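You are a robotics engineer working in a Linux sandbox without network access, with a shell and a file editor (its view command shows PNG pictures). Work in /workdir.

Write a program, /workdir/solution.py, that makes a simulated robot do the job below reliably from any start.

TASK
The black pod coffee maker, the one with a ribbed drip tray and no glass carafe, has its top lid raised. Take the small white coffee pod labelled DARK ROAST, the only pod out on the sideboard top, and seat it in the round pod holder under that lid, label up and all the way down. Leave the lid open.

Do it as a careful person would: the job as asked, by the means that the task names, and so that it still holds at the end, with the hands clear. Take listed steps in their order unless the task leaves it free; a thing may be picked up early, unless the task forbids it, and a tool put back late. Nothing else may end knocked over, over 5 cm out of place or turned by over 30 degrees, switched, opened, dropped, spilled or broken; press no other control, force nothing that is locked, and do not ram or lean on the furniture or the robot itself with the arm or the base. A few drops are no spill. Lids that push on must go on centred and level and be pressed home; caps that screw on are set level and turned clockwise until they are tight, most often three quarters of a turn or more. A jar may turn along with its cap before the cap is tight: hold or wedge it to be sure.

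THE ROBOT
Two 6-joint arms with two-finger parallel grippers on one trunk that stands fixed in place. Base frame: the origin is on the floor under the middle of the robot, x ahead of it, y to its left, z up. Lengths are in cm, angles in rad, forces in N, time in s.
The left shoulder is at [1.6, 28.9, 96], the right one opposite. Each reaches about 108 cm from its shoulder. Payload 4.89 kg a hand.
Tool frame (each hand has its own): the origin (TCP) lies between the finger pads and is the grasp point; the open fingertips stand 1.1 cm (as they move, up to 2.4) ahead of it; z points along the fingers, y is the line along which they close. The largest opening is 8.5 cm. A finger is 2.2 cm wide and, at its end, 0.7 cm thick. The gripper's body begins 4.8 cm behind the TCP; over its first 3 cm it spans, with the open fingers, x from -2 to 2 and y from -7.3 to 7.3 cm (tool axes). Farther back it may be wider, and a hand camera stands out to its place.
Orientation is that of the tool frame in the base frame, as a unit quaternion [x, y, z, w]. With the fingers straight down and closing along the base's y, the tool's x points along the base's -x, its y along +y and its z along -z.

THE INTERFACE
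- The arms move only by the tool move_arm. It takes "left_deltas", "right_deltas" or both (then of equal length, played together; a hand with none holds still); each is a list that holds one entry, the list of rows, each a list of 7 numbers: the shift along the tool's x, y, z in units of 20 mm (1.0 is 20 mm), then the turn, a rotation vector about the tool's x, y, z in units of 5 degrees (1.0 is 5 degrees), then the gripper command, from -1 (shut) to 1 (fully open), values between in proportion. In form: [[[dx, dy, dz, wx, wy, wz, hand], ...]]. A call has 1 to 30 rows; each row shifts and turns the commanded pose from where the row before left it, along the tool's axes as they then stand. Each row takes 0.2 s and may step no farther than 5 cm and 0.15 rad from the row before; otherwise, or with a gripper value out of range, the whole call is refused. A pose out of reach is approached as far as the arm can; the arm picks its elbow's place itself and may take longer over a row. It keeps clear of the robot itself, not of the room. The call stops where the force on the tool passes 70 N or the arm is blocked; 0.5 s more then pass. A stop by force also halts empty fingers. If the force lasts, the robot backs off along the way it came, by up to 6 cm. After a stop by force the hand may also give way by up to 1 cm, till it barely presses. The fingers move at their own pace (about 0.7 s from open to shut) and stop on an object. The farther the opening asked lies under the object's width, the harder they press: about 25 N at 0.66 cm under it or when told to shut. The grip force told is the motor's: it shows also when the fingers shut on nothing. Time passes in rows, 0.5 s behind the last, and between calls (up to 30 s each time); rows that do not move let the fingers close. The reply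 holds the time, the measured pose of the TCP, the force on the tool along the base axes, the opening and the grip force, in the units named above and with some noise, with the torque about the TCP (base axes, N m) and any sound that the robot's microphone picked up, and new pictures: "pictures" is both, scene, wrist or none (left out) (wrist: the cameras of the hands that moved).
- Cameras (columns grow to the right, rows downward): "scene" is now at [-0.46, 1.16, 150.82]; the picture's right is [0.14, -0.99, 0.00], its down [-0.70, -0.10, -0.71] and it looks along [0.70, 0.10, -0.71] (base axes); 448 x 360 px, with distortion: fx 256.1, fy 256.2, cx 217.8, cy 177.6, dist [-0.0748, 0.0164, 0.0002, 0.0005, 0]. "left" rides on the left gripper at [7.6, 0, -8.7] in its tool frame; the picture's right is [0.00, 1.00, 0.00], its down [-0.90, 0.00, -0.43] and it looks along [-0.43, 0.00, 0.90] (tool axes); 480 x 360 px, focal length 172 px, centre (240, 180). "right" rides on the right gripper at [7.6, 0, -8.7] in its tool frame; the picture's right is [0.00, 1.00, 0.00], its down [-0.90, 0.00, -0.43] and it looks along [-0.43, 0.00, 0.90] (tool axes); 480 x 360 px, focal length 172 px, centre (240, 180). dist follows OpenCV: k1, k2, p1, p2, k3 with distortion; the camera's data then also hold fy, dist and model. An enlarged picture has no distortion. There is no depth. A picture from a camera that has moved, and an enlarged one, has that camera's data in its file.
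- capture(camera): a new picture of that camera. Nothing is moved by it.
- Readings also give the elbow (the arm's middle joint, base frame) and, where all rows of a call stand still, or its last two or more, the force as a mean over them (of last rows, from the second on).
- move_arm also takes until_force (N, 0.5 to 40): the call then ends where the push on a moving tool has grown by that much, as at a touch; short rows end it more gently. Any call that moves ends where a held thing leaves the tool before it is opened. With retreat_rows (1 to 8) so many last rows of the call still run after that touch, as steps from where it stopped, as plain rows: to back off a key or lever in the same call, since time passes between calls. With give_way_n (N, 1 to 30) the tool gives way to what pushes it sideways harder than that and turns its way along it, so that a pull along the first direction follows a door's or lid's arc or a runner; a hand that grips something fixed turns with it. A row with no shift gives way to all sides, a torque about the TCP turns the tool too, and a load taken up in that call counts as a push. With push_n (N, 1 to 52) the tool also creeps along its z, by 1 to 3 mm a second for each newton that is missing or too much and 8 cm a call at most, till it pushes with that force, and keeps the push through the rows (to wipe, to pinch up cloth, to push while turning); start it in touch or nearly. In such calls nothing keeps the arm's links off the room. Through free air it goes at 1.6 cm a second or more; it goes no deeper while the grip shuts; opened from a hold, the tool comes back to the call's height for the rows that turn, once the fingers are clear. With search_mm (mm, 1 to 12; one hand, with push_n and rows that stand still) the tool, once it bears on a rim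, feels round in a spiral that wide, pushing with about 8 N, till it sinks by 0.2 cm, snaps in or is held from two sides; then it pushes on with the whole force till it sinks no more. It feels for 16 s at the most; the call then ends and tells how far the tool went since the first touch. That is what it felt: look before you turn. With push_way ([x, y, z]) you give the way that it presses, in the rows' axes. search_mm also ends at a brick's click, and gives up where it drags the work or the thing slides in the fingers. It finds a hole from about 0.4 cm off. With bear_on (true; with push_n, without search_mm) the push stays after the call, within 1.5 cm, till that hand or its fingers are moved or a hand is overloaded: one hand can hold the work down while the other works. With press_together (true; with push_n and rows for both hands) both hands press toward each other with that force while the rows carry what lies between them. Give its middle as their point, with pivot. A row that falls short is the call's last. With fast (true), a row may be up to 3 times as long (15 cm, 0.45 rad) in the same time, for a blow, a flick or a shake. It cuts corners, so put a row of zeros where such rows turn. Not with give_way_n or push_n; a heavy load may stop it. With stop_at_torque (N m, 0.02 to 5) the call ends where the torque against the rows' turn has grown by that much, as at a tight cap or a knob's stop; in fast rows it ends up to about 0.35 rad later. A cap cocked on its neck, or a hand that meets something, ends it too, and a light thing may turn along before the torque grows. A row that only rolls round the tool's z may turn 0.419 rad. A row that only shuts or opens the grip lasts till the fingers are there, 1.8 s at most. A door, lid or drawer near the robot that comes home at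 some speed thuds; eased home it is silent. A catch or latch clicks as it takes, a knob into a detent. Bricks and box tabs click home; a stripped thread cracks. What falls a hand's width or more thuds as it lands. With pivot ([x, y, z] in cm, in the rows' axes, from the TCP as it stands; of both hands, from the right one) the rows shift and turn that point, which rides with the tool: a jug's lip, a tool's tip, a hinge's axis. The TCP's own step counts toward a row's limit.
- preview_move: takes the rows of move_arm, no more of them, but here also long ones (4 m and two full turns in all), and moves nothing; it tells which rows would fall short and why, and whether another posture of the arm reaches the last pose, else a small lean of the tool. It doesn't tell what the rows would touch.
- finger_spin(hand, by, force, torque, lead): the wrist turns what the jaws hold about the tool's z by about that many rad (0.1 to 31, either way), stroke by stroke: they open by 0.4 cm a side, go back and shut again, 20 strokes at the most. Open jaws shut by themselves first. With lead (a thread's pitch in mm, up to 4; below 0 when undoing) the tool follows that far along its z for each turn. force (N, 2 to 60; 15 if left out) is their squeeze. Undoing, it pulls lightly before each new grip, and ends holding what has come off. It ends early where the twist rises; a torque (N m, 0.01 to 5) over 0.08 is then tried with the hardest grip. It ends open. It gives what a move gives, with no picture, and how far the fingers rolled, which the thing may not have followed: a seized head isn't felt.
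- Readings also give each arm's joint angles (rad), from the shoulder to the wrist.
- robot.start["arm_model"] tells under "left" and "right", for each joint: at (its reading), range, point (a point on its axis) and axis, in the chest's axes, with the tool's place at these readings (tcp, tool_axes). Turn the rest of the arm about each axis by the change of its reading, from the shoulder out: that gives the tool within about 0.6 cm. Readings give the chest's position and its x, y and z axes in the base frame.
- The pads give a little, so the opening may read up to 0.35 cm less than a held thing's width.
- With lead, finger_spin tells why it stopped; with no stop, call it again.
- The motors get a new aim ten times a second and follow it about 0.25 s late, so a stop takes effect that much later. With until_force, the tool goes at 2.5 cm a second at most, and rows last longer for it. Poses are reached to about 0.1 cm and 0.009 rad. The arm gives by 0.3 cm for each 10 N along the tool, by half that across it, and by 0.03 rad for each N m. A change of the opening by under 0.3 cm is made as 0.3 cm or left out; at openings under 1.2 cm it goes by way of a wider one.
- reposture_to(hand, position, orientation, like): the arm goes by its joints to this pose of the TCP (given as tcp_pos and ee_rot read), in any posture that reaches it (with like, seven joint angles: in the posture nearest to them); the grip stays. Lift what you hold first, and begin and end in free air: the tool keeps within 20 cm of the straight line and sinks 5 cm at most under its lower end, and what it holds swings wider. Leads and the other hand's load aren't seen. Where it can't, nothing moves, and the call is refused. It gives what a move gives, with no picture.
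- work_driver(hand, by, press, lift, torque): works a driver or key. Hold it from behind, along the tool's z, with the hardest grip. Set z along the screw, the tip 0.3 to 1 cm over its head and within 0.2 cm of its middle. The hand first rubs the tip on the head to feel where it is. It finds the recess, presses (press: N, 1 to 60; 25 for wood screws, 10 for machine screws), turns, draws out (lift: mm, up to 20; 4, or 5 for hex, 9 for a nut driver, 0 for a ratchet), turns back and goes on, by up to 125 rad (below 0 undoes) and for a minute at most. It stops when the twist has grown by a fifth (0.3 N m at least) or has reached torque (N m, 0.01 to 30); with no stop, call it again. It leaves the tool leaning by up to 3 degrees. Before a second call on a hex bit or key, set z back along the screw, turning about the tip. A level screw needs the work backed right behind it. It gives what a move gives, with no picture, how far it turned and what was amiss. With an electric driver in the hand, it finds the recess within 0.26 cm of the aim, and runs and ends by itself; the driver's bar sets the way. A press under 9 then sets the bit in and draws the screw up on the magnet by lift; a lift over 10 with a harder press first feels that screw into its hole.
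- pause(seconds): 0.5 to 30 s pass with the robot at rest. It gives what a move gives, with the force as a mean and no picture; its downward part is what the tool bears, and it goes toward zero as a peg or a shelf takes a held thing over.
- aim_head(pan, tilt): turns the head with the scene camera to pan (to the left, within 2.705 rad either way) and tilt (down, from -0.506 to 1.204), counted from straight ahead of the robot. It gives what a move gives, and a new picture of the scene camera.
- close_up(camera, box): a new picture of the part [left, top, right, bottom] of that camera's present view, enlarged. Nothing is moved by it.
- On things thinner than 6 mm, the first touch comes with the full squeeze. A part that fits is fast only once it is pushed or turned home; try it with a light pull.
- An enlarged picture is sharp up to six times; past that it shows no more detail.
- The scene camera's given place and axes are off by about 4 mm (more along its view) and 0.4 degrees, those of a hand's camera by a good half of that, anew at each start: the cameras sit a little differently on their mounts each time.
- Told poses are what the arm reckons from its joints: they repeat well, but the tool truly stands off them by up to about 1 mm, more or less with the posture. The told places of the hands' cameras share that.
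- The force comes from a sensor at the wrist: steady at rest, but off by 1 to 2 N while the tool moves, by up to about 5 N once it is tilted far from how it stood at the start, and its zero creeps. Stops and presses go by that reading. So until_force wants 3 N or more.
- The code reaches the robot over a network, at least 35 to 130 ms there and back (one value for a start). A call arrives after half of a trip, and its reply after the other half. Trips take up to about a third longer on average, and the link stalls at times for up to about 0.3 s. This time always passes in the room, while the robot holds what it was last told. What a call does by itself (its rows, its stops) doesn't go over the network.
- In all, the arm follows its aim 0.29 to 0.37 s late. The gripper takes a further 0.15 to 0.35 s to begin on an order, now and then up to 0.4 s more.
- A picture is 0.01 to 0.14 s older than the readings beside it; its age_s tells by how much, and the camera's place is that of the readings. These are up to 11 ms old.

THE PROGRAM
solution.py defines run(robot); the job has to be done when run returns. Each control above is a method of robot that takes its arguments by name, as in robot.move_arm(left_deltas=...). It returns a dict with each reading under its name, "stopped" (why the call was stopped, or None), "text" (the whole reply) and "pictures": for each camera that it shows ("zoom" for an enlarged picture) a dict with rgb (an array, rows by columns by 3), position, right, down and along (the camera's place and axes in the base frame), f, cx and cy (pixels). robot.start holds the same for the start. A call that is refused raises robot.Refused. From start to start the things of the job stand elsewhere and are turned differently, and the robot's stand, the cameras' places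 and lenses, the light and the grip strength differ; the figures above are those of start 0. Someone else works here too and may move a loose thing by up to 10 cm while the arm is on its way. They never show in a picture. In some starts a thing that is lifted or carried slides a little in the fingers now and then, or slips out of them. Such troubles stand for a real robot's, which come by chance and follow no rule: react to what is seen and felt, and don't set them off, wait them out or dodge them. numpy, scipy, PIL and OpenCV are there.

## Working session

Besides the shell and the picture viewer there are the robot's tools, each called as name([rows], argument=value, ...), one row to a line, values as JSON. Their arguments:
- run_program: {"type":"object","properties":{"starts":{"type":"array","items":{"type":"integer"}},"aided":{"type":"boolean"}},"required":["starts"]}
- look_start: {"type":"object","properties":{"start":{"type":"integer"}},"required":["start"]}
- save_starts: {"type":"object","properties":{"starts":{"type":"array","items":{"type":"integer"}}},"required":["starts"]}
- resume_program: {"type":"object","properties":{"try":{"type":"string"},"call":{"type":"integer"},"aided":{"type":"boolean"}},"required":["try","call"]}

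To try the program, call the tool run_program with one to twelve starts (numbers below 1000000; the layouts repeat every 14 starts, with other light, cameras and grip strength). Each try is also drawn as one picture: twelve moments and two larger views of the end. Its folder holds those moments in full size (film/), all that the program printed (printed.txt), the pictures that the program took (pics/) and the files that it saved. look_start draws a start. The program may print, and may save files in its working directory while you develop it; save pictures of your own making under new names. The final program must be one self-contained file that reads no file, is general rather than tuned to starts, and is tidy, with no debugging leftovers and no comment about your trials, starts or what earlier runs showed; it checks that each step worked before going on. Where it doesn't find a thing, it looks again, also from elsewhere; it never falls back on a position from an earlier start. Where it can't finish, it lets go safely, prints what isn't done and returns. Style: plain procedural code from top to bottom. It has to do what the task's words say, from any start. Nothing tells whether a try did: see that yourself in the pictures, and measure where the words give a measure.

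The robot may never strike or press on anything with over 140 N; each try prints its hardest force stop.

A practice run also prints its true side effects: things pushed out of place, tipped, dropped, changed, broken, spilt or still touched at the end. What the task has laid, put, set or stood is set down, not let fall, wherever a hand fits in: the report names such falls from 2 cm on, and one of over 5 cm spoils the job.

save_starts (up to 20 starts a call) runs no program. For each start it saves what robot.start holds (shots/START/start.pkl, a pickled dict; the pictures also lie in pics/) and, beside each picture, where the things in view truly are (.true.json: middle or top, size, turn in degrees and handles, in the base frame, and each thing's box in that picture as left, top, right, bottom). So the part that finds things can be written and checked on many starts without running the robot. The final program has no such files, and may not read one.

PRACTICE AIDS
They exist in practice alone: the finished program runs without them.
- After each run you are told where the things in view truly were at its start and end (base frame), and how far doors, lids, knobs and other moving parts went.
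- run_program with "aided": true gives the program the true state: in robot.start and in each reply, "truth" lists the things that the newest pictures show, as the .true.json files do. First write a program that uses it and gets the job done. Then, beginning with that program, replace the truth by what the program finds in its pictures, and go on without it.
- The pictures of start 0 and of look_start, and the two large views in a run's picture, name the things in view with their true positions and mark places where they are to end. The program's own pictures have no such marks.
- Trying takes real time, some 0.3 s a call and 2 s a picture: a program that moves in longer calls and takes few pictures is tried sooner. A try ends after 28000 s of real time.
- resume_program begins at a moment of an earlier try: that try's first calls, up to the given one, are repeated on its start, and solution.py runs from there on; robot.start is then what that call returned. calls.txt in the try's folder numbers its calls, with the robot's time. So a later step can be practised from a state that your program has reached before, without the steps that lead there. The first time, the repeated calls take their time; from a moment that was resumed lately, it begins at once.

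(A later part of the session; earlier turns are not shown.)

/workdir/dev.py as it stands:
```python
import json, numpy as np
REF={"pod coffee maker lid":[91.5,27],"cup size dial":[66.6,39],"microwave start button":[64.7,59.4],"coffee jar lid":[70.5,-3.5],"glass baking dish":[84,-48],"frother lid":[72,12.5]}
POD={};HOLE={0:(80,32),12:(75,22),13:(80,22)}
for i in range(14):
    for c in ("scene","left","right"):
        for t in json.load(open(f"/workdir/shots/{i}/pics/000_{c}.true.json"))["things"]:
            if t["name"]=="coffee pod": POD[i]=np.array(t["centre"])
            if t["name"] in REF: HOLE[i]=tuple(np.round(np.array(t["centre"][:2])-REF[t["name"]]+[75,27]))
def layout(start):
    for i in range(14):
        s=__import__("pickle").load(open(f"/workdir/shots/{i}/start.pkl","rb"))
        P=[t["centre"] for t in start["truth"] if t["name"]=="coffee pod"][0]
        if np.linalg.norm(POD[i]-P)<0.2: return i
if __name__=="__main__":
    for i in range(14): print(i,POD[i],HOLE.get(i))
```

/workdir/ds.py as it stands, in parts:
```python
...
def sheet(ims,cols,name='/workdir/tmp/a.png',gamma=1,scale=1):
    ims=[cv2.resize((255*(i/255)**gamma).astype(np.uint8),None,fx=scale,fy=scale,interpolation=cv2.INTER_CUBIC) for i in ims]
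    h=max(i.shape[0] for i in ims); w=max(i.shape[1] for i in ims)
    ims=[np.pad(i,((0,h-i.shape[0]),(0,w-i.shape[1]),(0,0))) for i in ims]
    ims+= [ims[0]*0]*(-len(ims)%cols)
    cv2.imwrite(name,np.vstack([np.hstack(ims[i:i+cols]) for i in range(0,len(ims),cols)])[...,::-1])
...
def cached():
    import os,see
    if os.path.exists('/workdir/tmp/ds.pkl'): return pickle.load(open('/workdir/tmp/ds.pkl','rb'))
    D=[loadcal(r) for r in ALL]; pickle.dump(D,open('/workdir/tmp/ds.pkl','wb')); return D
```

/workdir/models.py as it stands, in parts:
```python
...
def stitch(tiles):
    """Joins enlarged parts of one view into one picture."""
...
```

```bash
cd /workdir && cat see.py && cat models.py
```

```text
import cv2
from plan import *

def stroke(corners, sign=0, step=0.5):
    """Edge samples (point, tangent, sign) along a polyline. Sign 1: the left side is the brighter."""
    corners = np.array(corners, float)
    rows = []
    for a, b in zip(corners, corners[1:]):
        n = max(1, round(np.linalg.norm(b - a) / step))
        rows += [[*(a + (b - a) * (i + 0.5) / n), *unit(b - a), sign] for i in range(n)]
    return np.array(rows)

def arc(radius, z, first, last, sign=0, step=0.5):
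    a = np.radians(np.linspace(first, last, 2 + int(np.radians(last - first) * radius / step)))
    return stroke(np.column_stack([radius * np.cos(a), radius * np.sin(a), z + 0 * a]), sign, 1e3)

def outline(x, y, z, sign=0, step=0.5):
    """A rectangle; two of x, y and z are ranges."""
    order = iter(([0, 1, 1, 0, 0], [0, 0, 1, 1, 0]))
    return stroke(np.column_stack([np.take(c, next(order)) if np.ndim(c) else [c] * 5 for c in (x, y, z)]), sign, step)

def mirrored(edges):
    return np.vstack([edges, edges * [1, -1, 1, 1, -1, 1, -1]])

def camera_axes(picture):
    return np.column_stack([picture["right"], picture["down"], picture["along"]])

def edge_map(picture, blur):
    if blur not in picture:
        rgb = picture["rgb"].astype(np.float32)
        level = cv2.GaussianBlur(0.5 * rgb.min(axis=2) + 0.5 * rgb.mean(axis=2), (0, 0), blur)
        gain = blur / 8 / (cv2.GaussianBlur(level, (0, 0), 6) + 12)
        gx, gy = (gain * cv2.Sobel(level, cv2.CV_32F, *d) for d in ((1, 0), (0, 1)))
        size = np.sqrt(gx ** 2 + gy ** 2 + 0.08 ** 2)
        gx, gy = gx / size, gy / size
        lines = cv2.GaussianBlur(np.dstack([gx ** 2 - gy ** 2, 2 * gx * gy]), (0, 0), blur)
        picture[blur] = np.dstack([gx, gy, lines]) * picture.get("free", np.float32(1))
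    return picture[blur]

def match(picture, edges, origins, axes, blur):
    """How well the picture's edges agree with a model, for each of its places; about 0 for none, 1 at best."""
    camera = camera_axes(picture)
    turn = (np.swapaxes(axes, -1, -2) @ camera).astype(np.float32)
    edges = edges.astype(np.float32)
    x, y, z = np.moveaxis(((origins - picture["position"]) @ camera).astype(np.float32)[:, None] + edges[:, :3] @ turn, -1, 0)
    tx, ty, tz = np.moveaxis(edges[:, 3:6] @ turn, -1, 0)
    z = np.maximum(z, 0.1)
    x, y = x / z, y / z
    nx, ny = ty - y * tz, x * tz - tx
    length = np.hypot(nx, ny) + 1e-6
    nx, ny = nx / length, ny / length
    f, cx, cy = (float(picture[key]) for key in ("f", "cx", "cy"))
    g = cv2.remap(edge_map(picture, blur), f * x + cx - 0.5, f * y + cy - 0.5, cv2.INTER_LINEAR)
    signed = edges[:, 6] * (nx * g[..., 0] + ny * g[..., 1])
    either = (nx ** 2 - ny ** 2) * g[..., 2] + 2 * nx * ny * g[..., 3]
    return np.where(edges[:, 6] == 0, either, signed).mean(axis=1)

def pod_edges(elevation):
    """The pod as seen from +x; the origin is the middle of its label."""
    hidden = min(3.5, 0.4 + 1.3 * max(0.0, np.tan(elevation)))
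    parts = [mirrored(stroke([[0, 1.85, -4.3], [0, 2.2 - 0.08 * hidden, -hidden]], 1, 0.2)),
             arc(1.8, -4.4, -65, 65, 1, 0.2), arc(2.43, 0, -70, 70, -1, 0.2)]
    if elevation > 0.3:
        parts += [arc(2.17, 0, 0, 360, 1, 0.5), arc(1.9, 0, 0, 360, -1, 0.5)]
    return np.vstack(parts)

def facing(picture, origins, axis):
    toward = picture["position"] - origins
    y = unit(np.cross(axis, toward))
    return np.stack([np.cross(y, axis), y, np.broadcast_to(axis, y.shape)], axis=-1)

def match_pod(picture, tops, axes, blur):
    elevation = np.arcsin(unit(picture["position"] - tops.mean(axis=0))[2])
    return match(picture, pod_edges(elevation), tops, facing(picture, tops, axes), blur)

FINGERS = mirrored(np.vstack([outline(1.1, (4.38, 4.94), (-2.6, 1.0), 0, 0.15),
                              stroke([[1.1, 4.2, 1.0], [-1.0, 4.2, 1.0], [-1.0, 4.2, -2.6]], 0, 0.3)]))

def settle(score, start, spread):
    """Refines a rough place on blurred edges, then on sharp ones."""
    rough, _ = refine(lambda trials: score(trials, 2.0), start, spread, 6, 250)
    return refine(lambda trials: score(trials, 0.8), rough, 0.3 * np.array(spread), 7, 200)

def mount_error(pictures):
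    def score(shifts, blur):
        return np.mean([match(p, FINGERS, p["tcp"][0] + shifts @ p["tcp"][1].T, p["tcp"][1], blur) for p in pictures], axis=0)
    return settle(score, np.zeros(3), [0.35] * 3)

def free_view(picture, gap):
    """The part of a hand's picture that the hand itself does not hide."""
    p, R = picture["tcp"]
    spheres = hand_spheres(gap)
    spheres = spheres[(np.abs(spheres[:, 0]) < 1.5) & (spheres[:, 2] > -9)]
    seen = (p + spheres[:, :3] @ R.T - picture["position"]) @ camera_axes(picture)
    free = np.ones(picture["rgb"].shape[:2] + (1,), np.float32)
    for (x, y, z), radius in zip(seen, spheres[:, 3]):
        scale = picture["f"] / z
        cv2.circle(free, (round(picture["cx"] + scale * x), round(picture["cy"] + scale * y)), round(scale * radius), 0, -1)
    return free
from see import *
DECK_HEIGHT = 31.4
MACHINE = np.vstack([outline((-2.75, 2.75), (-2.75, 2.75), -0.1, -1, 0.8), outline((-5.5, 5.5), (-5.5, 5.5), -28.8, 1, 1.2),
                     mirrored(np.vstack([stroke([[13, 2.75, 0], [-5.7, 2.75, 0], [-5.7, 2.75, -4.1]], 0, 1.8),
                                         stroke([[13, 6.6, -0.1], [-5.6, 6.6, -0.1], [-5.6, 0, -0.1]], 0, 2)])),
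                     *[stroke([[1.4 * i, -4.7, -28.8], [1.4 * i, 4.7, -28.8]], 0, 2.5) for i in range(-3, 4)],
                     outline(-7, (10.35, 13.65), (-5.25, -3.75), 0, 1.0)])
DECK = np.vstack([stroke([[2.7, -2.4, -0.2], [2.7, 2.4, -0.2]], -1, 0.15), stroke([[-2.9, 2.4, 0], [-2.9, -2.4, 0]], -1, 0.15),
                  stroke([[2.4, 2.7, -0.35], [-2.4, 2.7, -0.35]], -1, 0.3), stroke([[-2.4, -3.05, 0], [2.4, -3.05, 0]], -1, 0.3),
                  stroke([[13, 3, 0], [-5.4, 3, 0]], 1, 0.6), stroke([[-5, -6.5, -0.1], [13, -6.5, -0.1]], -1, 0.8),
                  stroke([[3, -2.75, 0], [13, -2.75, 0]]), stroke([[-3, -2.75, 0], [-5.4, -2.75, 0]], 0, 0.3),
                  stroke([[13, 6.6, -0.1], [-5.8, 6.6, -0.1], [-5.8, -6, -0.1]], 0, 0.8)])
OVEN = np.vstack([stroke([[0.2, -0.5, 2.1], [0.2, -36, 2.1]], 1, 1.5), outline(0.1, (-20, -16.5), (3.0, 3.9), -1, 0.45),
                  stroke([[0.9, -3.8, 27], [0.9, -3.8, 5.4], [0.9, -33.6, 5.4], [0.9, -33.6, 27]], 0, 2),
                  stroke([[1.1, -0.15, 2.5], [1.1, -0.15, 30]], 1, 1.5), stroke([[20, 0, 30.9], [1, 0, 30.9]], 1, 2),
                  stroke([[-4.3, -4.5, 28.7], [-4.3, -32, 28.7]], 1, 2.5), stroke([[0.2, -1, 30.4], [0.2, -36, 30.4]], 1, 3)])
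DRIP = np.vstack([stroke([[0.1, 14, 3.5], [0.1, 1, 3.5]], 1, 1), stroke([[0, 14, 0.3], [0, 1, 0.3]], -1, 1.5),
                  stroke([[1.4, -0.3, 6], [1.4, -0.3, 38]], -1, 2), stroke([[1, 10, 39.6], [1, 2, 39.6]], 1, 1),
                  stroke([[0.5, 9.5, 21.9], [0.5, 1.5, 21.9]], 1, 1), outline(0.5, (3.05, 7.85), (28.85, 30.75), 0, 1),
                  outline(-1, (5, 6), (9, 12), -1, 0.4)])
SPICE = np.vstack([arc(2.0, 10, 0, 360, 1, 0.7), mirrored(stroke([[0, 2.2, 1.8], [0, 2.2, 5]], 1)), arc(2.2, 1.6, -70, 70, 1, 0.4), arc(2.2, 5.3, -70, 70, -1, 0.4)])
COFFEE = np.vstack([arc(3.85, 18.1, 90, 270, 1, 1), arc(3.85, 14.6, -70, 70, 1, 1), mirrored(stroke([[0, 3.75, 15.3], [0, 3.75, 17.9]], 1)),
                    arc(4.5, 2.6, -80, 80, 1, 0.8), arc(4.5, 4.4, -80, 80, -1, 0.8), arc(4.5, 9.7, -80, 80, 0, 0.8)])
EDGE = np.vstack([stroke([[0.1, 30, -0.4], [0.1, -30, -0.4]], 1, 1.5), stroke([[0.3, 30, -2.3], [0.3, -30, -2.3]], 0, 3)])
REFPOS = {"MACHINE": [75, 27, 101.4], "OVEN": [71, -26, 70], "DRIP": [80.5, -23, 70], "SPICE": [69, -15, 70], "COFFEE": [70.5, -3.5, 70], "EDGE": [64.5, -15, 70]}

def stitch(tiles):
    """Joins enlarged parts of one view into one picture."""
    f = tiles[0]["f"]
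    corners = np.array([(np.array(c) - (t["cx"], t["cy"])) * f / t["f"] for t in tiles for c in ((0, 0), t["rgb"].shape[1::-1])])
    centre, size = -corners.min(axis=0), np.ptp(corners, axis=0).astype(int)
    rgb = np.zeros((size[1], size[0], 3), np.uint8)
    for t in tiles:
        k = f / t["f"]
        shift = centre - k * np.array([t["cx"], t["cy"]])
        cv2.warpAffine(t["rgb"], np.column_stack([k * np.eye(2), shift]), tuple(size), rgb, borderMode=cv2.BORDER_TRANSPARENT)
    return dict(tiles[0], rgb=rgb, cx=centre[0], cy=centre[1])

def grid(*ranges):
    return np.stack(np.meshgrid(*[np.arange(*r) if np.ndim(r) else r for r in ranges]), axis=-1).reshape(-1, len(ranges))

def search(score, places, spread, keep=5, debug=None):
    """The best of many places: the few best that lie apart are each refined."""
    scores = np.concatenate([score(places[i:i + 3000], 2.0) for i in range(0, len(places), 3000)])
    found = []
    for _ in range(keep):
        best = places[np.argmax(scores)]
        found.append(settle(score, best, spread))
        scores[np.linalg.norm(places - best, axis=1) < 3] = -1
    found.sort(key=lambda f: -f[1])
    if debug is not None: debug.append(max([f[1] for f in found if np.linalg.norm(f[0] - found[0][0]) > 2] + [0]))
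    return found[0]

def turned(yaw):
    return Rotation.from_rotvec(np.multiply.outer(yaw, UP), degrees=True).as_matrix()
```

```bash
cd /workdir && cat proto_aided.py
```

```text
import sys, time; sys.path.insert(0, "/workdir")
from lib import log, project, pose
from plan import *
import dev, pickle, cv2
def run(robot):
    job = {"now": robot.start, "n": 0}
    H = np.array(list(dev.HOLE[dev.layout(robot.start)]) + [101.4])
    solids = [(c + H - [75, 27, 101.4], a, h) for c, a, h in REF + [box([69.2, 20.2, 70], [96, 43, 101.4]), box([88, 20, 101], [95, 34, 125])]]
    def move(way, gap, hand="right", **kw):
        a = pose(job["now"], hand); rows = []
        for b in way:
            if np.linalg.norm(a[0]-b[0]) < 1e-6 and np.allclose(a[1], b[1]): continue
            p, R = between(a, b, 4.4)
            for i in range(len(p) - 1):
                rows.append([*(R[i].T @ (p[i+1] - p[i]) / 2), *(Rotation.from_matrix(R[i].T @ R[i+1]).as_rotvec(degrees=True) / 5), gap / 4.25 - 1])
            a = b
        rows = np.array(rows + [[0]*6 + [gap / 4.25 - 1]]).tolist()
        for i in range(0, len(rows), 30):
            job["now"] = robot.move_arm(**{hand + "_deltas": [rows[i:i+30]]}, **kw)
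            if job["now"]["stopped"]: break
        r = job["now"]
        log("move", len(rows), a[0].round(1), "err", (pose(r, hand)[0] - a[0]).round(2), r[hand + "_contact_force"], r[hand + "_finger_gap"], r["time_s"], r["stopped"])
    def travel(goal, gap, spheres=None, **kw):
        t = time.time()
        way = route(pose(job["now"], "right"), goal, hand_spheres(max(gap, 5)) if spheres is None else spheres, solids)
        log("route", way and [w[0].round(0).tolist() for w in way], round(time.time() - t, 1))
        move(way, gap, **kw)
    def keep(tag, r, cam):
        t = [t for t in r["truth"] if t["name"] == "coffee pod"][0]
        pic = dict(r["pictures"][cam], pod=t, H=H, tcp=pose(job["now"], "right"), gap=job["now"]["right_finger_gap"])
        job["n"] += 1
        pickle.dump(pic, open(f"d{job['n']:02d}_{tag}.pkl", "wb"))
        log(tag, t["centre"], t["tilt"])
        return np.array(t["centre"]) + 2.2 * UP
    def look(tag): return keep(tag, robot.capture(camera="right"), "right")
    D = tool_axes(0, 0)
    move([(np.array([30., 45, 120]), D)], 8.5, "left")
    move([(np.array([28., -48, 120]), D)], 8.5)
    r = robot.aim_head(pan=0.0, tilt=0.68); sc = r["pictures"]["scene"]; keep("scene", r, "scene")
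    for a in (-0.42, 0, 0.42):
        u, v, w = sc["cx"] + a * sc["f"], sc["cy"], 0.33 * sc["f"]
        top = keep("tile", robot.close_up(camera="scene", box=[int(u - w), int(v - 0.8 * w), int(u + w), int(v + 0.8 * w)]), "zoom")
    robot.aim_head(pan=0.0, tilt=-0.5)
    R2 = tool_axes(45, SEAT_LEAN); out = unit(np.array([1., 1, 0]))
    for back, up in ((5, 14), (1.5, 8.5)):
        travel((H - back * out + up * UP, R2), 8.5); look("holder")
    for dy, hd in ((10, -15), (-4, 0)):
        travel((np.array([H[0] - 17, top[1] + dy, 92]), tool_axes(hd, 12)), 8.5); top = look("over")
    hold = None
    for attempt in range(6):
        g = seating_grip(top, solids); direct = g["room"] >= 0.5
        if not direct: g = fetching_grip(top, solids)
        log("grip", direct, g["angles"], round(g["room"], 2), (top - H + [75, 27, 0]).round(1))
        p, R = g["pose"]; seen = top
        for d in (6, 3, 0):
            if d == 6: travel((p - d * R[:, 2], R), g["gap"])
            else: move([(p - d * R[:, 2], R)], g["gap"], until_force=6)
            stopped = job["now"]["stopped"]
            top = look(f"near{d}")
            if np.linalg.norm(top - seen) > 0.3 or stopped: break
        else:
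            move([], 0)
            top = look("held")
            p, R = pose(job["now"], "right")
            load = np.vstack([hand_spheres(5.0), pod_spheres(R.T @ (top - p), R.T @ UP)])
            hold = R.T @ (top - p)
            move([(p + 1.2 * UP, R)], 0)
            if direct: break
            spot = H - [75, 27, 101.4] + [67.5, -24.5, 74.4]
            travel((spot + 1.2 * UP - R @ hold, R), 0, load); top = look("held")
            p, R = pose(job["now"], "right")
            move([(p - (top[2] - 74.3) * UP, R)], 0, until_force=4)
            move([], g["gap"])
            p, R = pose(job["now"], "right")
            move([(p - 6 * R[:, 2], R)], g["gap"]); top = look("near6")
            continue
        move([(p - 6 * R[:, 2], R)], g["gap"])
    if hold is None: return
    travel((H + 6.4 * UP - R2 @ hold, R2), 0, load); top = look("hover")
    if job["now"]["right_finger_gap"] < 3: return
    p, R = pose(job["now"], "right"); log("hold", hold.round(1), (R.T @ (top - p)).round(1))
    move([(p + (H - top) * [1, 1, 0], R), (p + H - top + 0.2 * UP, R)], 0, until_force=4); look("low")
    p, R = pose(job["now"], "right")
    move([(p + 0.15 * UP, R)], 0)
    move([], 5.6)
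    move([(p + 3 * UP, R), (H - 1.5 * out + 8.5 * UP, R2)], 5.6); look("seated")
    travel((H - 5 * out + 14 * UP, R2), 8.5); look("seated")
    travel((np.array([35., -30, 115]), D), 8.5)
```

```bash
cd /workdir && cat ds.py && cat tmp/all.py && cat tmp/t3.py && cat solution.py
```

```text
import glob,pickle,numpy as np,cv2
RUNS=sorted(glob.glob('/workdir/runs/014_*')+glob.glob('/workdir/runs/019_*'))
def load(run,tag=''): return [dict(pickle.load(open(f,'rb')),name=f) for f in sorted(glob.glob(f'{run}/d*_{tag}*.pkl'))]
def sheet(ims,cols,name='/workdir/tmp/a.png',gamma=1,scale=1):
    ims=[cv2.resize((255*(i/255)**gamma).astype(np.uint8),None,fx=scale,fy=scale,interpolation=cv2.INTER_CUBIC) for i in ims]
    h=max(i.shape[0] for i in ims); w=max(i.shape[1] for i in ims)
    ims=[np.pad(i,((0,h-i.shape[0]),(0,w-i.shape[1]),(0,0))) for i in ims]
    ims+= [ims[0]*0]*(-len(ims)%cols)
    cv2.imwrite(name,np.vstack([np.hstack(ims[i:i+cols]) for i in range(0,len(ims),cols)])[...,::-1])
def draw(pic, edges, origin, axes=np.eye(3), s=3, gamma=0.6, crop=None, im=None):
    from lib import project
    if im is None: im=cv2.resize((255*(pic['rgb']/255)**gamma).astype(np.uint8),None,fx=s,fy=s,interpolation=cv2.INTER_CUBIC)
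    P=origin+edges[:,:3]@axes.T; T=edges[:,3:6]@axes.T
    a=project(pic,P)*s; t=project(pic,P+0.01*T)*s-a; t/=np.linalg.norm(t,axis=1)[:,None]+1e-9
    for p,d,g in zip(a,t,edges[:,6]):
        if not np.isfinite(p).all() or np.abs(p).max()>1e4: continue
        cv2.circle(im,tuple(int(v) for v in p),1,(0,255,0) if g==0 else (255,0,0),-1)
        if g: cv2.line(im,tuple(int(v) for v in p),tuple(int(v) for v in p+4*g*np.array([d[1],-d[0]])),(255,255,0),1)
    if crop is not None:
        ok=(a[:,0]>0)&(a[:,1]>0)&(a[:,0]<im.shape[1])&(a[:,1]<im.shape[0])
        lo=np.maximum(a[ok].min(0)-crop,0).astype(int); hi=(a[ok].max(0)+crop).astype(int); im=im[lo[1]:hi[1],lo[0]:hi[0]]
    return im
def loadcal(run):
    import see
    a=load(run); d,s=see.mount_error([dict(p) for p in a if p['gap']>8.4 and ('holder' in p['name'] or 'over' in p['name'])])
    for p in a:
        p['tag']=p['name'].split('_')[-1][:-4]
        if p['tag'] not in('scene','tile'): p['position']=p['position']-p['tcp'][1]@d
    return a
ALL=RUNS+sorted(glob.glob('/workdir/runs/020_*'))
def cached():
    import os,see
    if os.path.exists('/workdir/tmp/ds.pkl'): return pickle.load(open('/workdir/tmp/ds.pkl','rb'))
    D=[loadcal(r) for r in ALL]; pickle.dump(D,open('/workdir/tmp/ds.pkl','wb')); return D
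import sys,time; sys.path.insert(0,'/workdir')
from ds import *
from models import *
import models,collections
np.set_printoptions(precision=2,suppress=True,linewidth=250,sign=' ',floatmode='fixed')
D=cached(); R=collections.defaultdict(list)
for a in D:
    t0=time.time(); H=a[0]['H']; sh=H-[75,27,101.4]; dbg=[]
    P=stitch(a[1:4])
    m,q=search(lambda t,b:match(P,MACHINE,t,np.eye(3),b),grid((50,100,.7),(-40,60,.7),(85,120,4)),[.8,.6,.8],debug=dbg)
    m4,q=settle(lambda t,b:match(P,MACHINE,t[:,:3],turned(t[:,3]),b),[*m,0],[.5,.3,.5,3])
    R['scene'].append([*(m4-[*H,0]),q,dbg[-1]])
    V=[dict(p,free=free_view(p,8.5)) for p in a[4:6]]
    def sc(V): return lambda t,b:np.mean([match(p,DECK,t[:,:3],turned(t[:,3]),b) for p in V],0)
    h1,q1=search(sc(V[:1]),m4+grid((-2.5,2.6,.25),(-2.5,2.6,.25),(-2,2.1,.5),0),[.2,.2,.3,1],3,dbg)
    h,q=settle(sc(V),h1,[.3,.3,.3,1]); R['hand1'].append([*(h1-[*H,0]),q1,dbg[-1]]); R['hand'].append([*(h-[*H,0]),q])
    for p in a:
        if p['tag']=='hover':
            p['free']=free_view(p,5); hh,q=settle(sc([p]),h,[.3,.3,0,0]); R['hover'].append([*(hh-[*H,0]),q])
    P['position']=P['position']+h[:3]-m4[:3]; z=h[2]-DECK_HEIGHT; ax=turned(h[3])
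    G=grid((h[0]-30,h[0]+25,.4),(-85,60,.4),z); out={}
    top=np.array(a[0]['pod']['centre'])+2.2*UP
    t,q=search(lambda t,b:match_pod(P,t,UP,b),G+4.4*UP,[.3,.3,0],debug=dbg); R['pod'].append([*(t-top),q,dbg[-1]])
    O=[dict(p,free=free_view(p,8.5)) for p in a[6:8]]; new='020' in a[0]['name']
    t,q=settle(lambda t,b:np.mean([match_pod(p,t,UP,b) for p in O],0),t,[.6,.6,.4]); R['pod hand',new].append([*(t-top),q])
    for k in('OVEN','DRIP','SPICE','COFFEE','EDGE'):
        e=getattr(models,k); rnd=k in('SPICE','COFFEE')
        f=lambda V:lambda t,b:np.mean([match(p,e,t,facing(p,t,UP) if rnd else ax,b) for p in V],0)
        t,q=search(f([P]),G if k!='EDGE' else grid((h[0]-30,h[0]-5,.2),sh[1]-15,z),[.3,.3*(k!='EDGE'),0],debug=dbg)
        R[k].append([*(t-sh-REFPOS[k]),q,dbg[-1]])
        t,q=settle(f(O),t,[.4,.4*(k!='EDGE'),0]); R[k+' hand',new].append([*(t-sh-REFPOS[k]),q])
    del a[:]
for k,v in R.items():
    v=np.array(v); print(f'{str(k):22s}',len(v),'mean',v.mean(0),'sd',v.std(0),'min',v.min(0),'max',v.max(0))
import sys,time; sys.path.insert(0,'/workdir')
from ds import *
from models import *
import models,collections
np.set_printoptions(precision=2,suppress=True,linewidth=250,sign=' ',floatmode='fixed')
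D=cached(); R=collections.defaultdict(list)
def tipped(t): return unit(np.column_stack([t,np.ones(len(t))]))
for a in D:
    H=a[0]['H']; sh=H-[75,27,101.4]; dbg=[]; S=[(c+sh,x,h) for c,x,h in REF]
    P=stitch(a[1:4])
    m4,q=settle(lambda t,b:match(P,MACHINE,t[:,:3],turned(t[:,3]),b),[*H,0],[.8,.8,.8,3]); ax=turned(m4[3]); z=m4[2]-31.4
    t,q=search(lambda t,b:match(P,EDGE,t,ax,b),m4[:3]+grid((-35,-8,.2),(-50,10,10),-31.4)@ax.T,[.3,0,0],debug=dbg)
    R['edge'].append([*((t-m4[:3])@ax)[:2],q,dbg[-1]])
    for p in a[6:]:
        top=np.array(p['pod']['centre'])+2.2*UP; p['free']=free_view(p,p['gap'])
        if p['tag'] in('over','near6','near3','near0'):
            G=top+grid((-11.1,11,.25),(-11.1,11,.25),0); G=G[distance(G,S)>1.5]
            t,q=search(lambda t,b:match_pod(p,t,UP,b),G,[.2,.2,0],debug=dbg)
            ok=np.linalg.norm(t-top)<1.5
            R[p['tag'],bool(ok and q>.45)].append([*(t-top)[:2],q,dbg[-1]])
        if p['tag'] in('hover','seated'):
            if p['tag']=='hover':
                guess=top+[.07,.07,.7]
                f=lambda t,b:match_pod(p,t[:,:3],tipped(t[:,3:]),b)-0.1*np.sum((t[:,:2]-guess[:2])**2,axis=1)-np.sum(t[:,3:]**2,axis=1)
                G=np.r_[guess,0,0]+grid((-.6,.7,.2),(-.6,.7,.2),(-2.4,.5,.15),0,0)
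                t,q=search(f,G,[.15,.15,.15,.05,.05],1)
            else:
                f=lambda t,b:match(p,np.vstack([arc(2.17, 0, 0, 360, 1, 0.3), arc(1.9, 0, 0, 360, -1, 0.3),arc(2.43,0,-70,70,-1,.3)]),t[:,:3],facing(p,t[:,:3],tipped(t[:,3:])),b)
                G=np.r_[H,0,0]+grid((-1.5,1.6,.2),(-1.5,1.6,.2),(0,3,.2),0,0)
                t,q=search(f,G,[.15,.15,.15,.05,.05],3)
            R[p['tag']].append([*(t[:3]-top),*np.degrees(t[3:]),q,p['pod']['tilt']])
        for k in (2.0,0.8,'free'): p.pop(k,None)
    p=a[5]; p['free']=free_view(p,8.5)
    f=lambda t,b:match(p,np.vstack([arc(2.17, 0, 0, 360, 1, 0.3), arc(1.9, 0, 0, 360, -1, 0.3),arc(2.43,0,-70,70,-1,.3)]),t[:,:3],facing(p,t[:,:3],tipped(t[:,3:])),b)
    t,q=search(f,np.r_[H,0,0]+grid((-1.5,1.6,.2),(-1.5,1.6,.2),(0,3,.2),0,0),[.15,.15,.15,.05,.05],3); R['empty'].append([q])
    del a[:]
for k,v in sorted(R.items(),key=str):
    v=np.array(v); print(f'{str(k):18s}',len(v),'mean',v.mean(0),'sd',v.std(0),'min',v.min(0),'max',v.max(0))
import sys, time; sys.path.insert(0, "/workdir")
from lib import log, project, pose
from plan import *
import dev, pickle, cv2
def run(robot):
    job = {"now": robot.start, "n": 0}
    H = np.array(list(dev.HOLE[dev.layout(robot.start)]) + [101.4])
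    solids = [(c + H - [75, 27, 101.4], a, h) for c, a, h in REF + [box([69.2, 20.2, 70], [96, 43, 101.4]), box([88, 20, 101], [95, 34, 125])]]
    def move(way, gap, hand="right", **kw):
        a = pose(job["now"], hand); rows = []
        for b in way:
            if np.linalg.norm(a[0]-b[0]) < 1e-6 and np.allclose(a[1], b[1]): continue
            p, R = between(a, b, 4.4)
            for i in range(len(p) - 1):
                rows.append([*(R[i].T @ (p[i+1] - p[i]) / 2), *(Rotation.from_matrix(R[i].T @ R[i+1]).as_rotvec(degrees=True) / 5), gap / 4.25 - 1])
            a = b
        rows = np.array(rows + [[0]*6 + [gap / 4.25 - 1]]).tolist()
        for i in range(0, len(rows), 30):
            job["now"] = robot.move_arm(**{hand + "_deltas": [rows[i:i+30]]}, **kw)
            if job["now"]["stopped"]: break
        r = job["now"]
        log("move", len(rows), a[0].round(1), "err", (pose(r, hand)[0] - a[0]).round(2), r[hand + "_contact_force"], r[hand + "_finger_gap"], r["time_s"], r["stopped"])
    def travel(goal, gap, spheres=None, **kw):
        t = time.time()
        way = route(pose(job["now"], "right"), goal, hand_spheres(max(gap, 5)) if spheres is None else spheres, solids)
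        log("route", way and [w[0].round(0).tolist() for w in way], round(time.time() - t, 1))
        move(way, gap, **kw)
    def keep(tag, r, cam):
        t = [t for t in r["truth"] if t["name"] == "coffee pod"][0]
        pic = dict(r["pictures"][cam], pod=t, H=H, tcp=pose(job["now"], "right"), gap=job["now"]["right_finger_gap"])
        job["n"] += 1
        pickle.dump(pic, open(f"d{job['n']:02d}_{tag}.pkl", "wb"))
        log(tag, t["centre"], t["tilt"])
        return np.array(t["centre"]) + 2.2 * UP
    def look(tag): return keep(tag, robot.capture(camera="right"), "right")
    D = tool_axes(0, 0)
    move([(np.array([30., 45, 120]), D)], 8.5, "left")
    move([(np.array([28., -48, 120]), D)], 8.5)
    r = robot.aim_head(pan=0.0, tilt=0.68); sc = r["pictures"]["scene"]; keep("scene", r, "scene")
    for a in (-0.42, 0, 0.42):
        u, v, w = sc["cx"] + a * sc["f"], sc["cy"], 0.33 * sc["f"]
        top = keep("tile", robot.close_up(camera="scene", box=[int(u - w), int(v - 0.8 * w), int(u + w), int(v + 0.8 * w)]), "zoom")
    robot.aim_head(pan=0.0, tilt=-0.5)
    R2 = tool_axes(45, SEAT_LEAN); out = unit(np.array([1., 1, 0]))
    for back, up in ((5, 14), (1.5, 8.5)):
        travel((H - back * out + up * UP, R2), 8.5); look("holder")
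    for dx,dy,z,hd,ln in ((-17,8,90,0,45),(-17,-8,90,0,45),(-17,0,84,0,55),(-17,12,88,-25,40),(-17,-12,88,20,40),(-15,0,95,0,30),(-18,0,78,0,60)):
        travel((np.array([H[0]+dx, top[1] + dy, z]), tool_axes(hd, ln)), 8.5); top = look("over")
```

```bash
cd /workdir && cat lib.py dev.py; ls runs | tail -30; ls runs/019_* | head -60; cat $(ls -d runs/019_* | head -1)/printed.txt | head -60
```

```text
import numpy as np, cv2, pickle
from scipy.spatial.transform import Rotation as Rot

def unit(v):
    v = np.asarray(v, float); return v / np.linalg.norm(v)

def pose(r, hand):
    return np.array(r[hand + "_tcp_pos"], float), Rot.from_quat(r[hand + "_ee_rot"]).as_matrix()

def rows_to(p0, R0, p1, R1, grip, step=4.5, turn=0.14):
    rv = Rot.from_matrix(R0.T @ R1).as_rotvec()
    n = max(1, int(np.ceil(max(np.linalg.norm(p1 - p0) / step, np.linalg.norm(rv) / turn))))
    rows = []; R = R0
    for i in range(n):
        rows.append(list(R.T @ (p1 - p0) / n / 2) + list(np.degrees(rv / n) / 5) + [grip])
        R = R @ Rot.from_rotvec(rv / n).as_matrix()
    return [[float(x) for x in row] for row in rows]

def frame(z, x):
    z = unit(z); x = np.asarray(x, float); x = unit(x - z * (x @ z))
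    return np.column_stack([x, np.cross(z, x), z])

def project(pic, P):
    P = np.atleast_2d(P) - pic["position"]
    z = P @ pic["along"]; x = P @ pic["right"] / z; y = P @ pic["down"] / z
    if pic.get("dist") is not None:
        k1, k2, p1, p2, k3 = pic["dist"]; r2 = x * x + y * y
        s = 1 + k1 * r2 + k2 * r2 ** 2 + k3 * r2 ** 3
        x, y = x * s + 2 * p1 * x * y + p2 * (r2 + 2 * x * x), y * s + p1 * (r2 + 2 * y * y) + 2 * p2 * x * y
    return np.column_stack([pic["cx"] + pic["f"] * x, pic["cy"] + pic.get("fy", pic["f"]) * y])

def log(*a):
    print(*a, file=open("log.txt", "a"))

class Bot:
    def __init__(s, robot):
        s.robot = robot; s.r = robot.start; s.n = 0
    def go(s, hand, p, R, grip=1.0, step=4.5, **kw):
        p0, R0 = pose(s.r, hand)
        rows = rows_to(p0, R0, np.array(p, float), R, grip, step)
        while rows:
            s.r = s.robot.move_arm(**{hand + "_deltas": [rows[:30]]}, **kw); rows = rows[30:]
        log(hand, "->", np.round(p, 2), s.r[hand + "_tcp_pos"], s.r[hand + "_joint angles"], s.r[hand + "_contact_force"], s.r[hand+"_finger_gap"], s.r["stopped"])
        return s.r
    def save(s, name, pic):
        pickle.dump(pic, open(name + ".pkl", "wb")); cv2.imwrite(name + ".png", pic["rgb"][..., ::-1]); return pic
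    def cap(s, cam, name):
        return s.save(name, s.robot.capture(camera=cam)["pictures"][cam])
    def zoom(s, cam, box, name):
        return s.save(name, s.robot.close_up(camera=cam, box=[int(b) for b in box])["pictures"]["zoom"])
import json, numpy as np
REF={"pod coffee maker lid":[91.5,27],"cup size dial":[66.6,39],"microwave start button":[64.7,59.4],"coffee jar lid":[70.5,-3.5],"glass baking dish":[84,-48],"frother lid":[72,12.5]}
POD={};HOLE={0:(80,32),12:(75,22),13:(80,22)}
for i in range(14):
    for c in ("scene","left","right"):
        for t in json.load(open(f"/workdir/shots/{i}/pics/000_{c}.true.json"))["things"]:
            if t["name"]=="coffee pod": POD[i]=np.array(t["centre"])
            if t["name"] in REF: HOLE[i]=tuple(np.round(np.array(t["centre"][:2])-REF[t["name"]]+[75,27]))
def layout(start):
    for i in range(14):
        s=__import__("pickle").load(open(f"/workdir/shots/{i}/start.pkl","rb"))
        P=[t["centre"] for t in start["truth"] if t["name"]=="coffee pod"][0]
        if np.linalg.norm(POD[i]-P)<0.2: return i
if __name__=="__main__":
    for i in range(14): print(i,POD[i],HOLE.get(i))
013_start18
013_start19
013_start22
013_start24
013_start26
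013_start27
013_start28
013_start31
013_start33
014_start0
014_start11
014_start2
014_start9
015_start11
016_start3
017_start3
018_start3
019_start41
019_start43
019_start44
019_start46
019_start48
019_start49
019_start50
019_start51
019_start53
019_start54
020_start58
020_start59
020_start62
runs/019_start41:
calls.txt
d01_scene.pkl
d02_tile.pkl
d03_tile.pkl
d04_tile.pkl
d05_holder.pkl
d06_holder.pkl
d07_over.pkl
d08_over.pkl
d09_near6.pkl
d10_near3.pkl
d11_near0.pkl
d12_held.pkl
d13_hover.pkl
d14_low.pkl
d15_seated.pkl
d16_seated.pkl
film
film.png
log.txt
pics
printed.txt
solution.py

runs/019_start43:
calls.txt
d01_scene.pkl
d02_tile.pkl
d03_tile.pkl
d04_tile.pkl
d05_holder.pkl
d06_holder.pkl
d07_over.pkl
d08_over.pkl
d09_near6.pkl
d10_near3.pkl
d11_near0.pkl
d12_held.pkl
d13_hover.pkl
d14_low.pkl
d15_seated.pkl
d16_seated.pkl
film
film.png
log.txt
pics
printed.txt
solution.py

runs/019_start44:
calls.txt
d01_scene.pkl
d02_tile.pkl
d03_tile.pkl
d04_tile.pkl
d05_holder.pkl
d06_holder.pkl
d07_over.pkl
d08_over.pkl
```

View /workdir/start0/pics/000_scene.png

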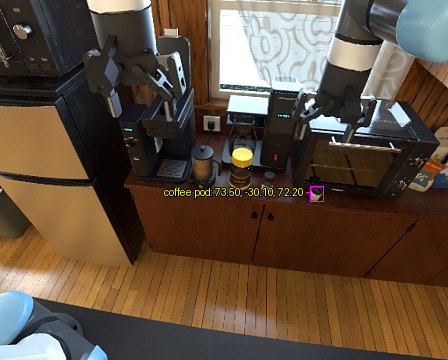

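```bash
cd /workdir && cat runs/019_start44/log.txt | cut -c1-170; cat runs/019_start44/calls.txt | head -20 | cut -c1-200; python3 dev.py
```

```text
move 8 [ 30.  45. 120.] err [-0.02 -0.04 -0.08] [0.8, -0.9, -1.0] 8.51 2.3 None
move 10 [ 28. -48. 120.] err [-0.06  0.11  0.02] [-0.2, -0.4, -0.2] 8.51 5.1 None
scene [64.9, -22.7, 72.2] 0
tile [64.9, -22.7, 72.2] 0
tile [64.9, -22.7, 72.2] 0
tile [64.9, -22.7, 72.2] 0
route [[28.0, -48.0, 120.0], [66.0, 23.0, 115.0], [66.0, 23.0, 115.0]] 0.2
move 20 [ 66.5  23.5 115.4] err [-0.   -0.07 -0.11] [1.9, 0.4, 0.2] 8.51 13.1 None
holder [64.9, -22.7, 72.2] 0
route [[66.0, 23.0, 115.0], [69.0, 26.0, 110.0], [69.0, 26.0, 110.0]] 0.2
move 3 [ 68.9  25.9 109.9] err [0.09 0.   0.01] [2.5, 0.8, 1.5] 8.51 14.7 None
holder [64.9, -22.7, 72.2] 0
route [[69.0, 26.0, 110.0], [53.0, -13.0, 92.0], [53.0, -13.0, 92.0]] 0.2
move 12 [ 53.  -12.7  92. ] err [-0.17  0.    0.11] [0.5, 0.1, -0.3] 8.51 18.1 None
over [64.9, -22.7, 72.2] 0
route [[53.0, -13.0, 92.0], [53.0, -27.0, 92.0], [53.0, -27.0, 92.0]] 0.2
move 5 [ 53.  -26.7  92. ] err [0.01 0.02 0.02] [1.0, 0.4, 0.3] 8.51 20.1 None
over [64.9, -22.7, 72.2] 0
grip False [-59.6  14.   16.1   0. ] 1.13 [ 69.9 -22.7 -27. ]
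route [[53.0, -27.0, 92.0], [63.0, -22.0, 80.0], [63.0, -22.0, 80.0]] 0.2
move 9 [ 62.6 -21.7  80.2] err [0.04 0.1  0.03] [0.1, -0.2, 0.1] 5.84 23.8 None
near6 [71.5, -15.8, 72.2] 0
move 2 [ 62.6 -21.7  80.2] err [ 0.01 -0.02  0.05] [0.2, -0.4, 0.1] 5.84 24.9 None
grip False [11.3  5.2 19.4  0.2] 0.48 [ 76.5 -15.8 -27. ]
route [[63.0, -22.0, 83.0], [65.0, -17.0, 87.0], [69.0, -17.0, 80.0]] 0.2
move 13 [ 69.5 -16.8  80.3] err [ 0.02 -0.01 -0.12] [0.7, 0.2, 0.5] 5.84 29.4 None
near6 [71.5, -15.8, 72.2] 0
move 2 [ 70.4 -16.3  77.5] err [ 0.02 -0.02 -0.01] [1.3, -0.7, 0.2] 5.8 31.6 None
near3 [71.5, -15.8, 72.2] 0
move 2 [ 71.3 -15.9  74.7] err [-0.03 -0.04  0.03] [0.6, 0.1, 0.5] 5.8 33.8 None
near0 [71.5, -15.8, 72.2] 0
move 1 [ 71.3 -15.9  74.7] err [0.   0.   0.02] [0.5, 0.1, 0.5] 4.99 35.8 None
held [71.5, -15.9, 72.2] 0
move 2 [ 71.3 -15.9  75.9] err [ 0.02  0.01 -0.01] [1.0, 0.1, -0.5] 4.99 37.0 None
route [[68.0, -17.0, 85.0], [46.0, -25.0, 88.0], [62.0, -25.0, 76.0]] 0.3
move 15 [ 62.3 -24.5  75.9] err [-0.02  0.01  0.06] [0.6, 0.1, 0.4] 4.99 41.1 None
held [62.5, -24.5, 73.4] 0
move 2 [ 62.3 -24.5  74.7] err [ 0.02 -0.02  0.08] [-0.1, -0.2, 2.7] 4.99 42.6 None
move 1 [ 62.3 -24.5  74.8] err [ 0.02  0.   -0.1 ] [0.9, 0.3, 1.1] 5.84 43.9 None
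move 3 [ 60.5 -25.4  80.3] err [-0.01  0.03  0.02] [0.7, 0.4, -0.6] 5.84 45.3 None
near6 [62.5, -24.5, 72.2] 0
grip True [ 0.  0. 57.  0.] 2.17 [ 67.5 -24.5 -27. ]
route [[60.0, -25.0, 80.0], [56.0, -25.0, 77.0], [56.0, -25.0, 77.0]] 0.2
move 7 [ 56.5 -24.5  77.3] err [-0.01 -0.04  0.03] [2.8, -0.7, 0.8] 6.44 48.0 None
near6 [62.5, -24.5, 72.2] 0
move 2 [ 59.  -24.5  75.7] err [ 0.04 -0.03 -0.05] [2.0, -0.2, 0.9] 6.44 50.2 None
near3 [62.5, -24.5, 72.2] 0
move 2 [ 61.5 -24.5  74. ] err [-0.05  0.02  0.02] [2.0, -0.5, 1.2] 6.44 52.3 None
near0 [62.5, -24.5, 72.2] 0
move 1 [ 61.4 -24.5  74.1] err [0.   0.   0.01] [1.9, -0.5, 0.8] 4.97 54.6 None
held [62.5, -24.5, 72.2] 0
move 2 [ 61.4 -24.5  75.3] err [-0.01  0.01 -0.04] [2.4, -0.1, 0.0] 4.97 55.8 None
route [[57.0, -24.0, 87.0], [66.0, 23.0, 110.0], [69.0, 26.0, 107.0]] 0.3
move 19 [ 69.2  26.3 107.5] err [-0.14 -0.02  0.2 ] [2.5, 0.7, 0.6] 4.97 60.6 None
hover [69.9, 27.0, 105.3] 1
hold [-0.8 -0.   0.7] [-0.4 -0.   1. ]
move 4 [ 69.2  26.2 101.8] err [-0.03 -0.01  0.94] [2.5, 1.3, 2.5] 4.97 63.9 stopped in row 4 (right hand): the force on the tool changed by as much as was asked; the com
low [70.0, 27.0, 99.9] 2
move 2 [ 69.2  26.2 102.9] err [ 0.02  0.   -0.01] [2.1, 0.8, 1.6] 4.97 65.1 None
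move 1 [ 69.2  26.2 102.9] err [0.02 0.04 0.04] [3.8, 1.7, 3.6] 5.57 67.6 None
move 3 [ 68.9  25.9 109.9] err [-0.03 -0.06 -0.02] [2.5, 0.6, 0.9] 5.59 68.9 None
seated [70.2, 27.1, 99.4] 0
route [[69.0, 26.0, 110.0], [66.0, 23.0, 115.0], [66.0, 23.0, 115.0]] 0.2
move 3 [ 66.5  23.5 115.4] err [-0.05 -0.   -0.02] [2.6, 0.1, 0.3] 8.49 70.5 None
seated [70.2, 27.1, 99.4] 0
route [[66.0, 23.0, 115.0], [35.0, -30.0, 115.0], [35.0, -30.0, 115.0]] 0.2
move 16 [ 35. -30. 115.] err [ 0.08 -0.06  0.01] [0.4, -0.2, 0.4] 8.49 74.7 None
1 2.3 s move_arm
2 5.1 s move_arm
3 6.2 s aim_head
4 6.2 s close_up
5 6.2 s close_up
6 6.3 s close_up
7 8.1 s aim_head
8 13.1 s move_arm
9 13.1 s capture
10 14.7 s move_arm
11 14.7 s capture
12 18.1 s move_arm
13 18.1 s capture
14 20.1 s move_arm
15 20.1 s capture
16 23.8 s move_arm
17 23.8 s capture
18 24.9 s move_arm
19 29.4 s move_arm
20 29.5 s capture
0 [ 73.5 -30.1  72.2] (80, 32)
1 [ 66.7 -44.8  72.2] (np.float64(75.0), np.float64(22.0))
2 [ 64.9 -22.7  72.2] (np.float64(70.0), np.float64(27.0))
3 [ 66.8 -25.3  72.2] (np.float64(75.0), np.float64(27.0))
4 [ 62.3 -41.3  72.2] (np.float64(70.0), np.float64(27.0))
5 [ 67.9 -34.9  72.2] (np.float64(75.0), np.float64(22.0))
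6 [ 70.9 -21.6  72.2] (np.float64(75.0), np.float64(27.0))
7 [ 70.5 -28.4  72.2] (np.float64(75.0), np.float64(22.0))
8 [ 67.1 -22.4  72.2] (np.float64(75.0), np.float64(32.0))
9 [ 71.7 -23.4  72.2] (np.float64(75.0), np.float64(27.0))
10 [ 62.  -29.5  72.2] (np.float64(70.0), np.float64(27.0))
11 [ 72.9 -22.   72.2] (np.float64(75.0), np.float64(27.0))
12 [ 68.1 -35.   72.2] (75, 22)
13 [ 73.  -43.1  72.2] (80, 22)
```

View /workdir/runs/019_start44/film.png

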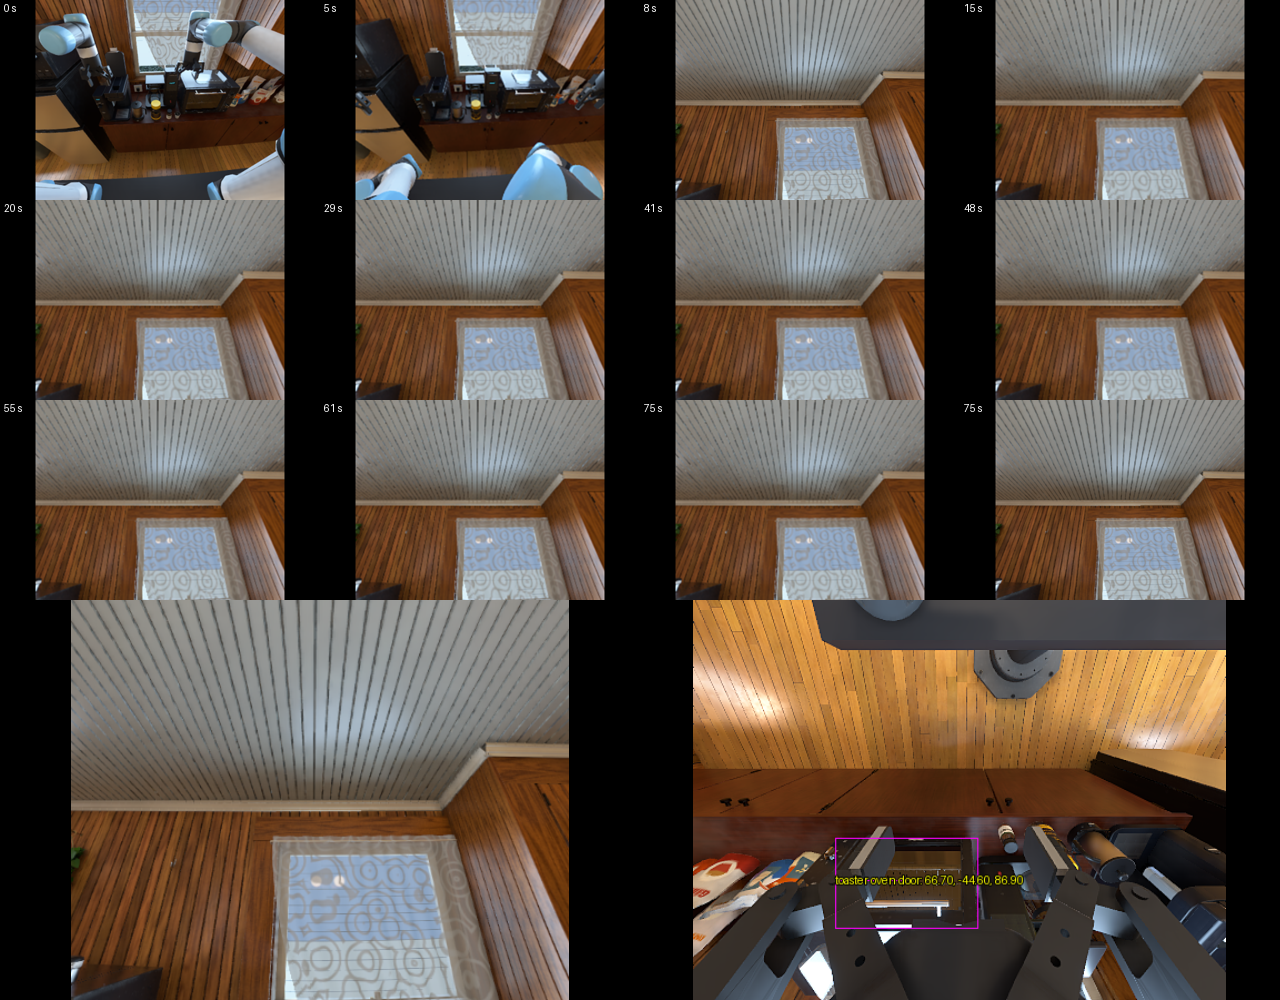

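```bash
cd /workdir && cat > tmp/e1.py <<'EOF'
import sys; sys.path.insert(0,'/workdir')
from ds import *
from models import *
D=cached()
ims=[]
for a in (D[0],D[2]):
    P=stitch(a[1:4]); print(P['rgb'].shape,[t['rgb'].shape for t in a[1:4]],[ (round(t['f']),round(t['cx']),round(t['cy'])) for t in a[1:4]], a[0]['f'],a[0]['rgb'].shape)
    ims.append(P['rgb'])
sheet(ims,1,gamma=0.7)
EOF
python3 tmp/e1.py
```

```text
(358, 1009, 3) [(358, 448, 3), (358, 448, 3), (358, 448, 3)] [(644, 508, 181), (666, 225, 181), (646, -56, 181)] 256.1 (360, 448, 3)
(358, 1009, 3) [(358, 448, 3), (358, 448, 3), (358, 448, 3)] [(643, 506, 181), (669, 225, 181), (646, -58, 181)] 249.8 (360, 448, 3)
```

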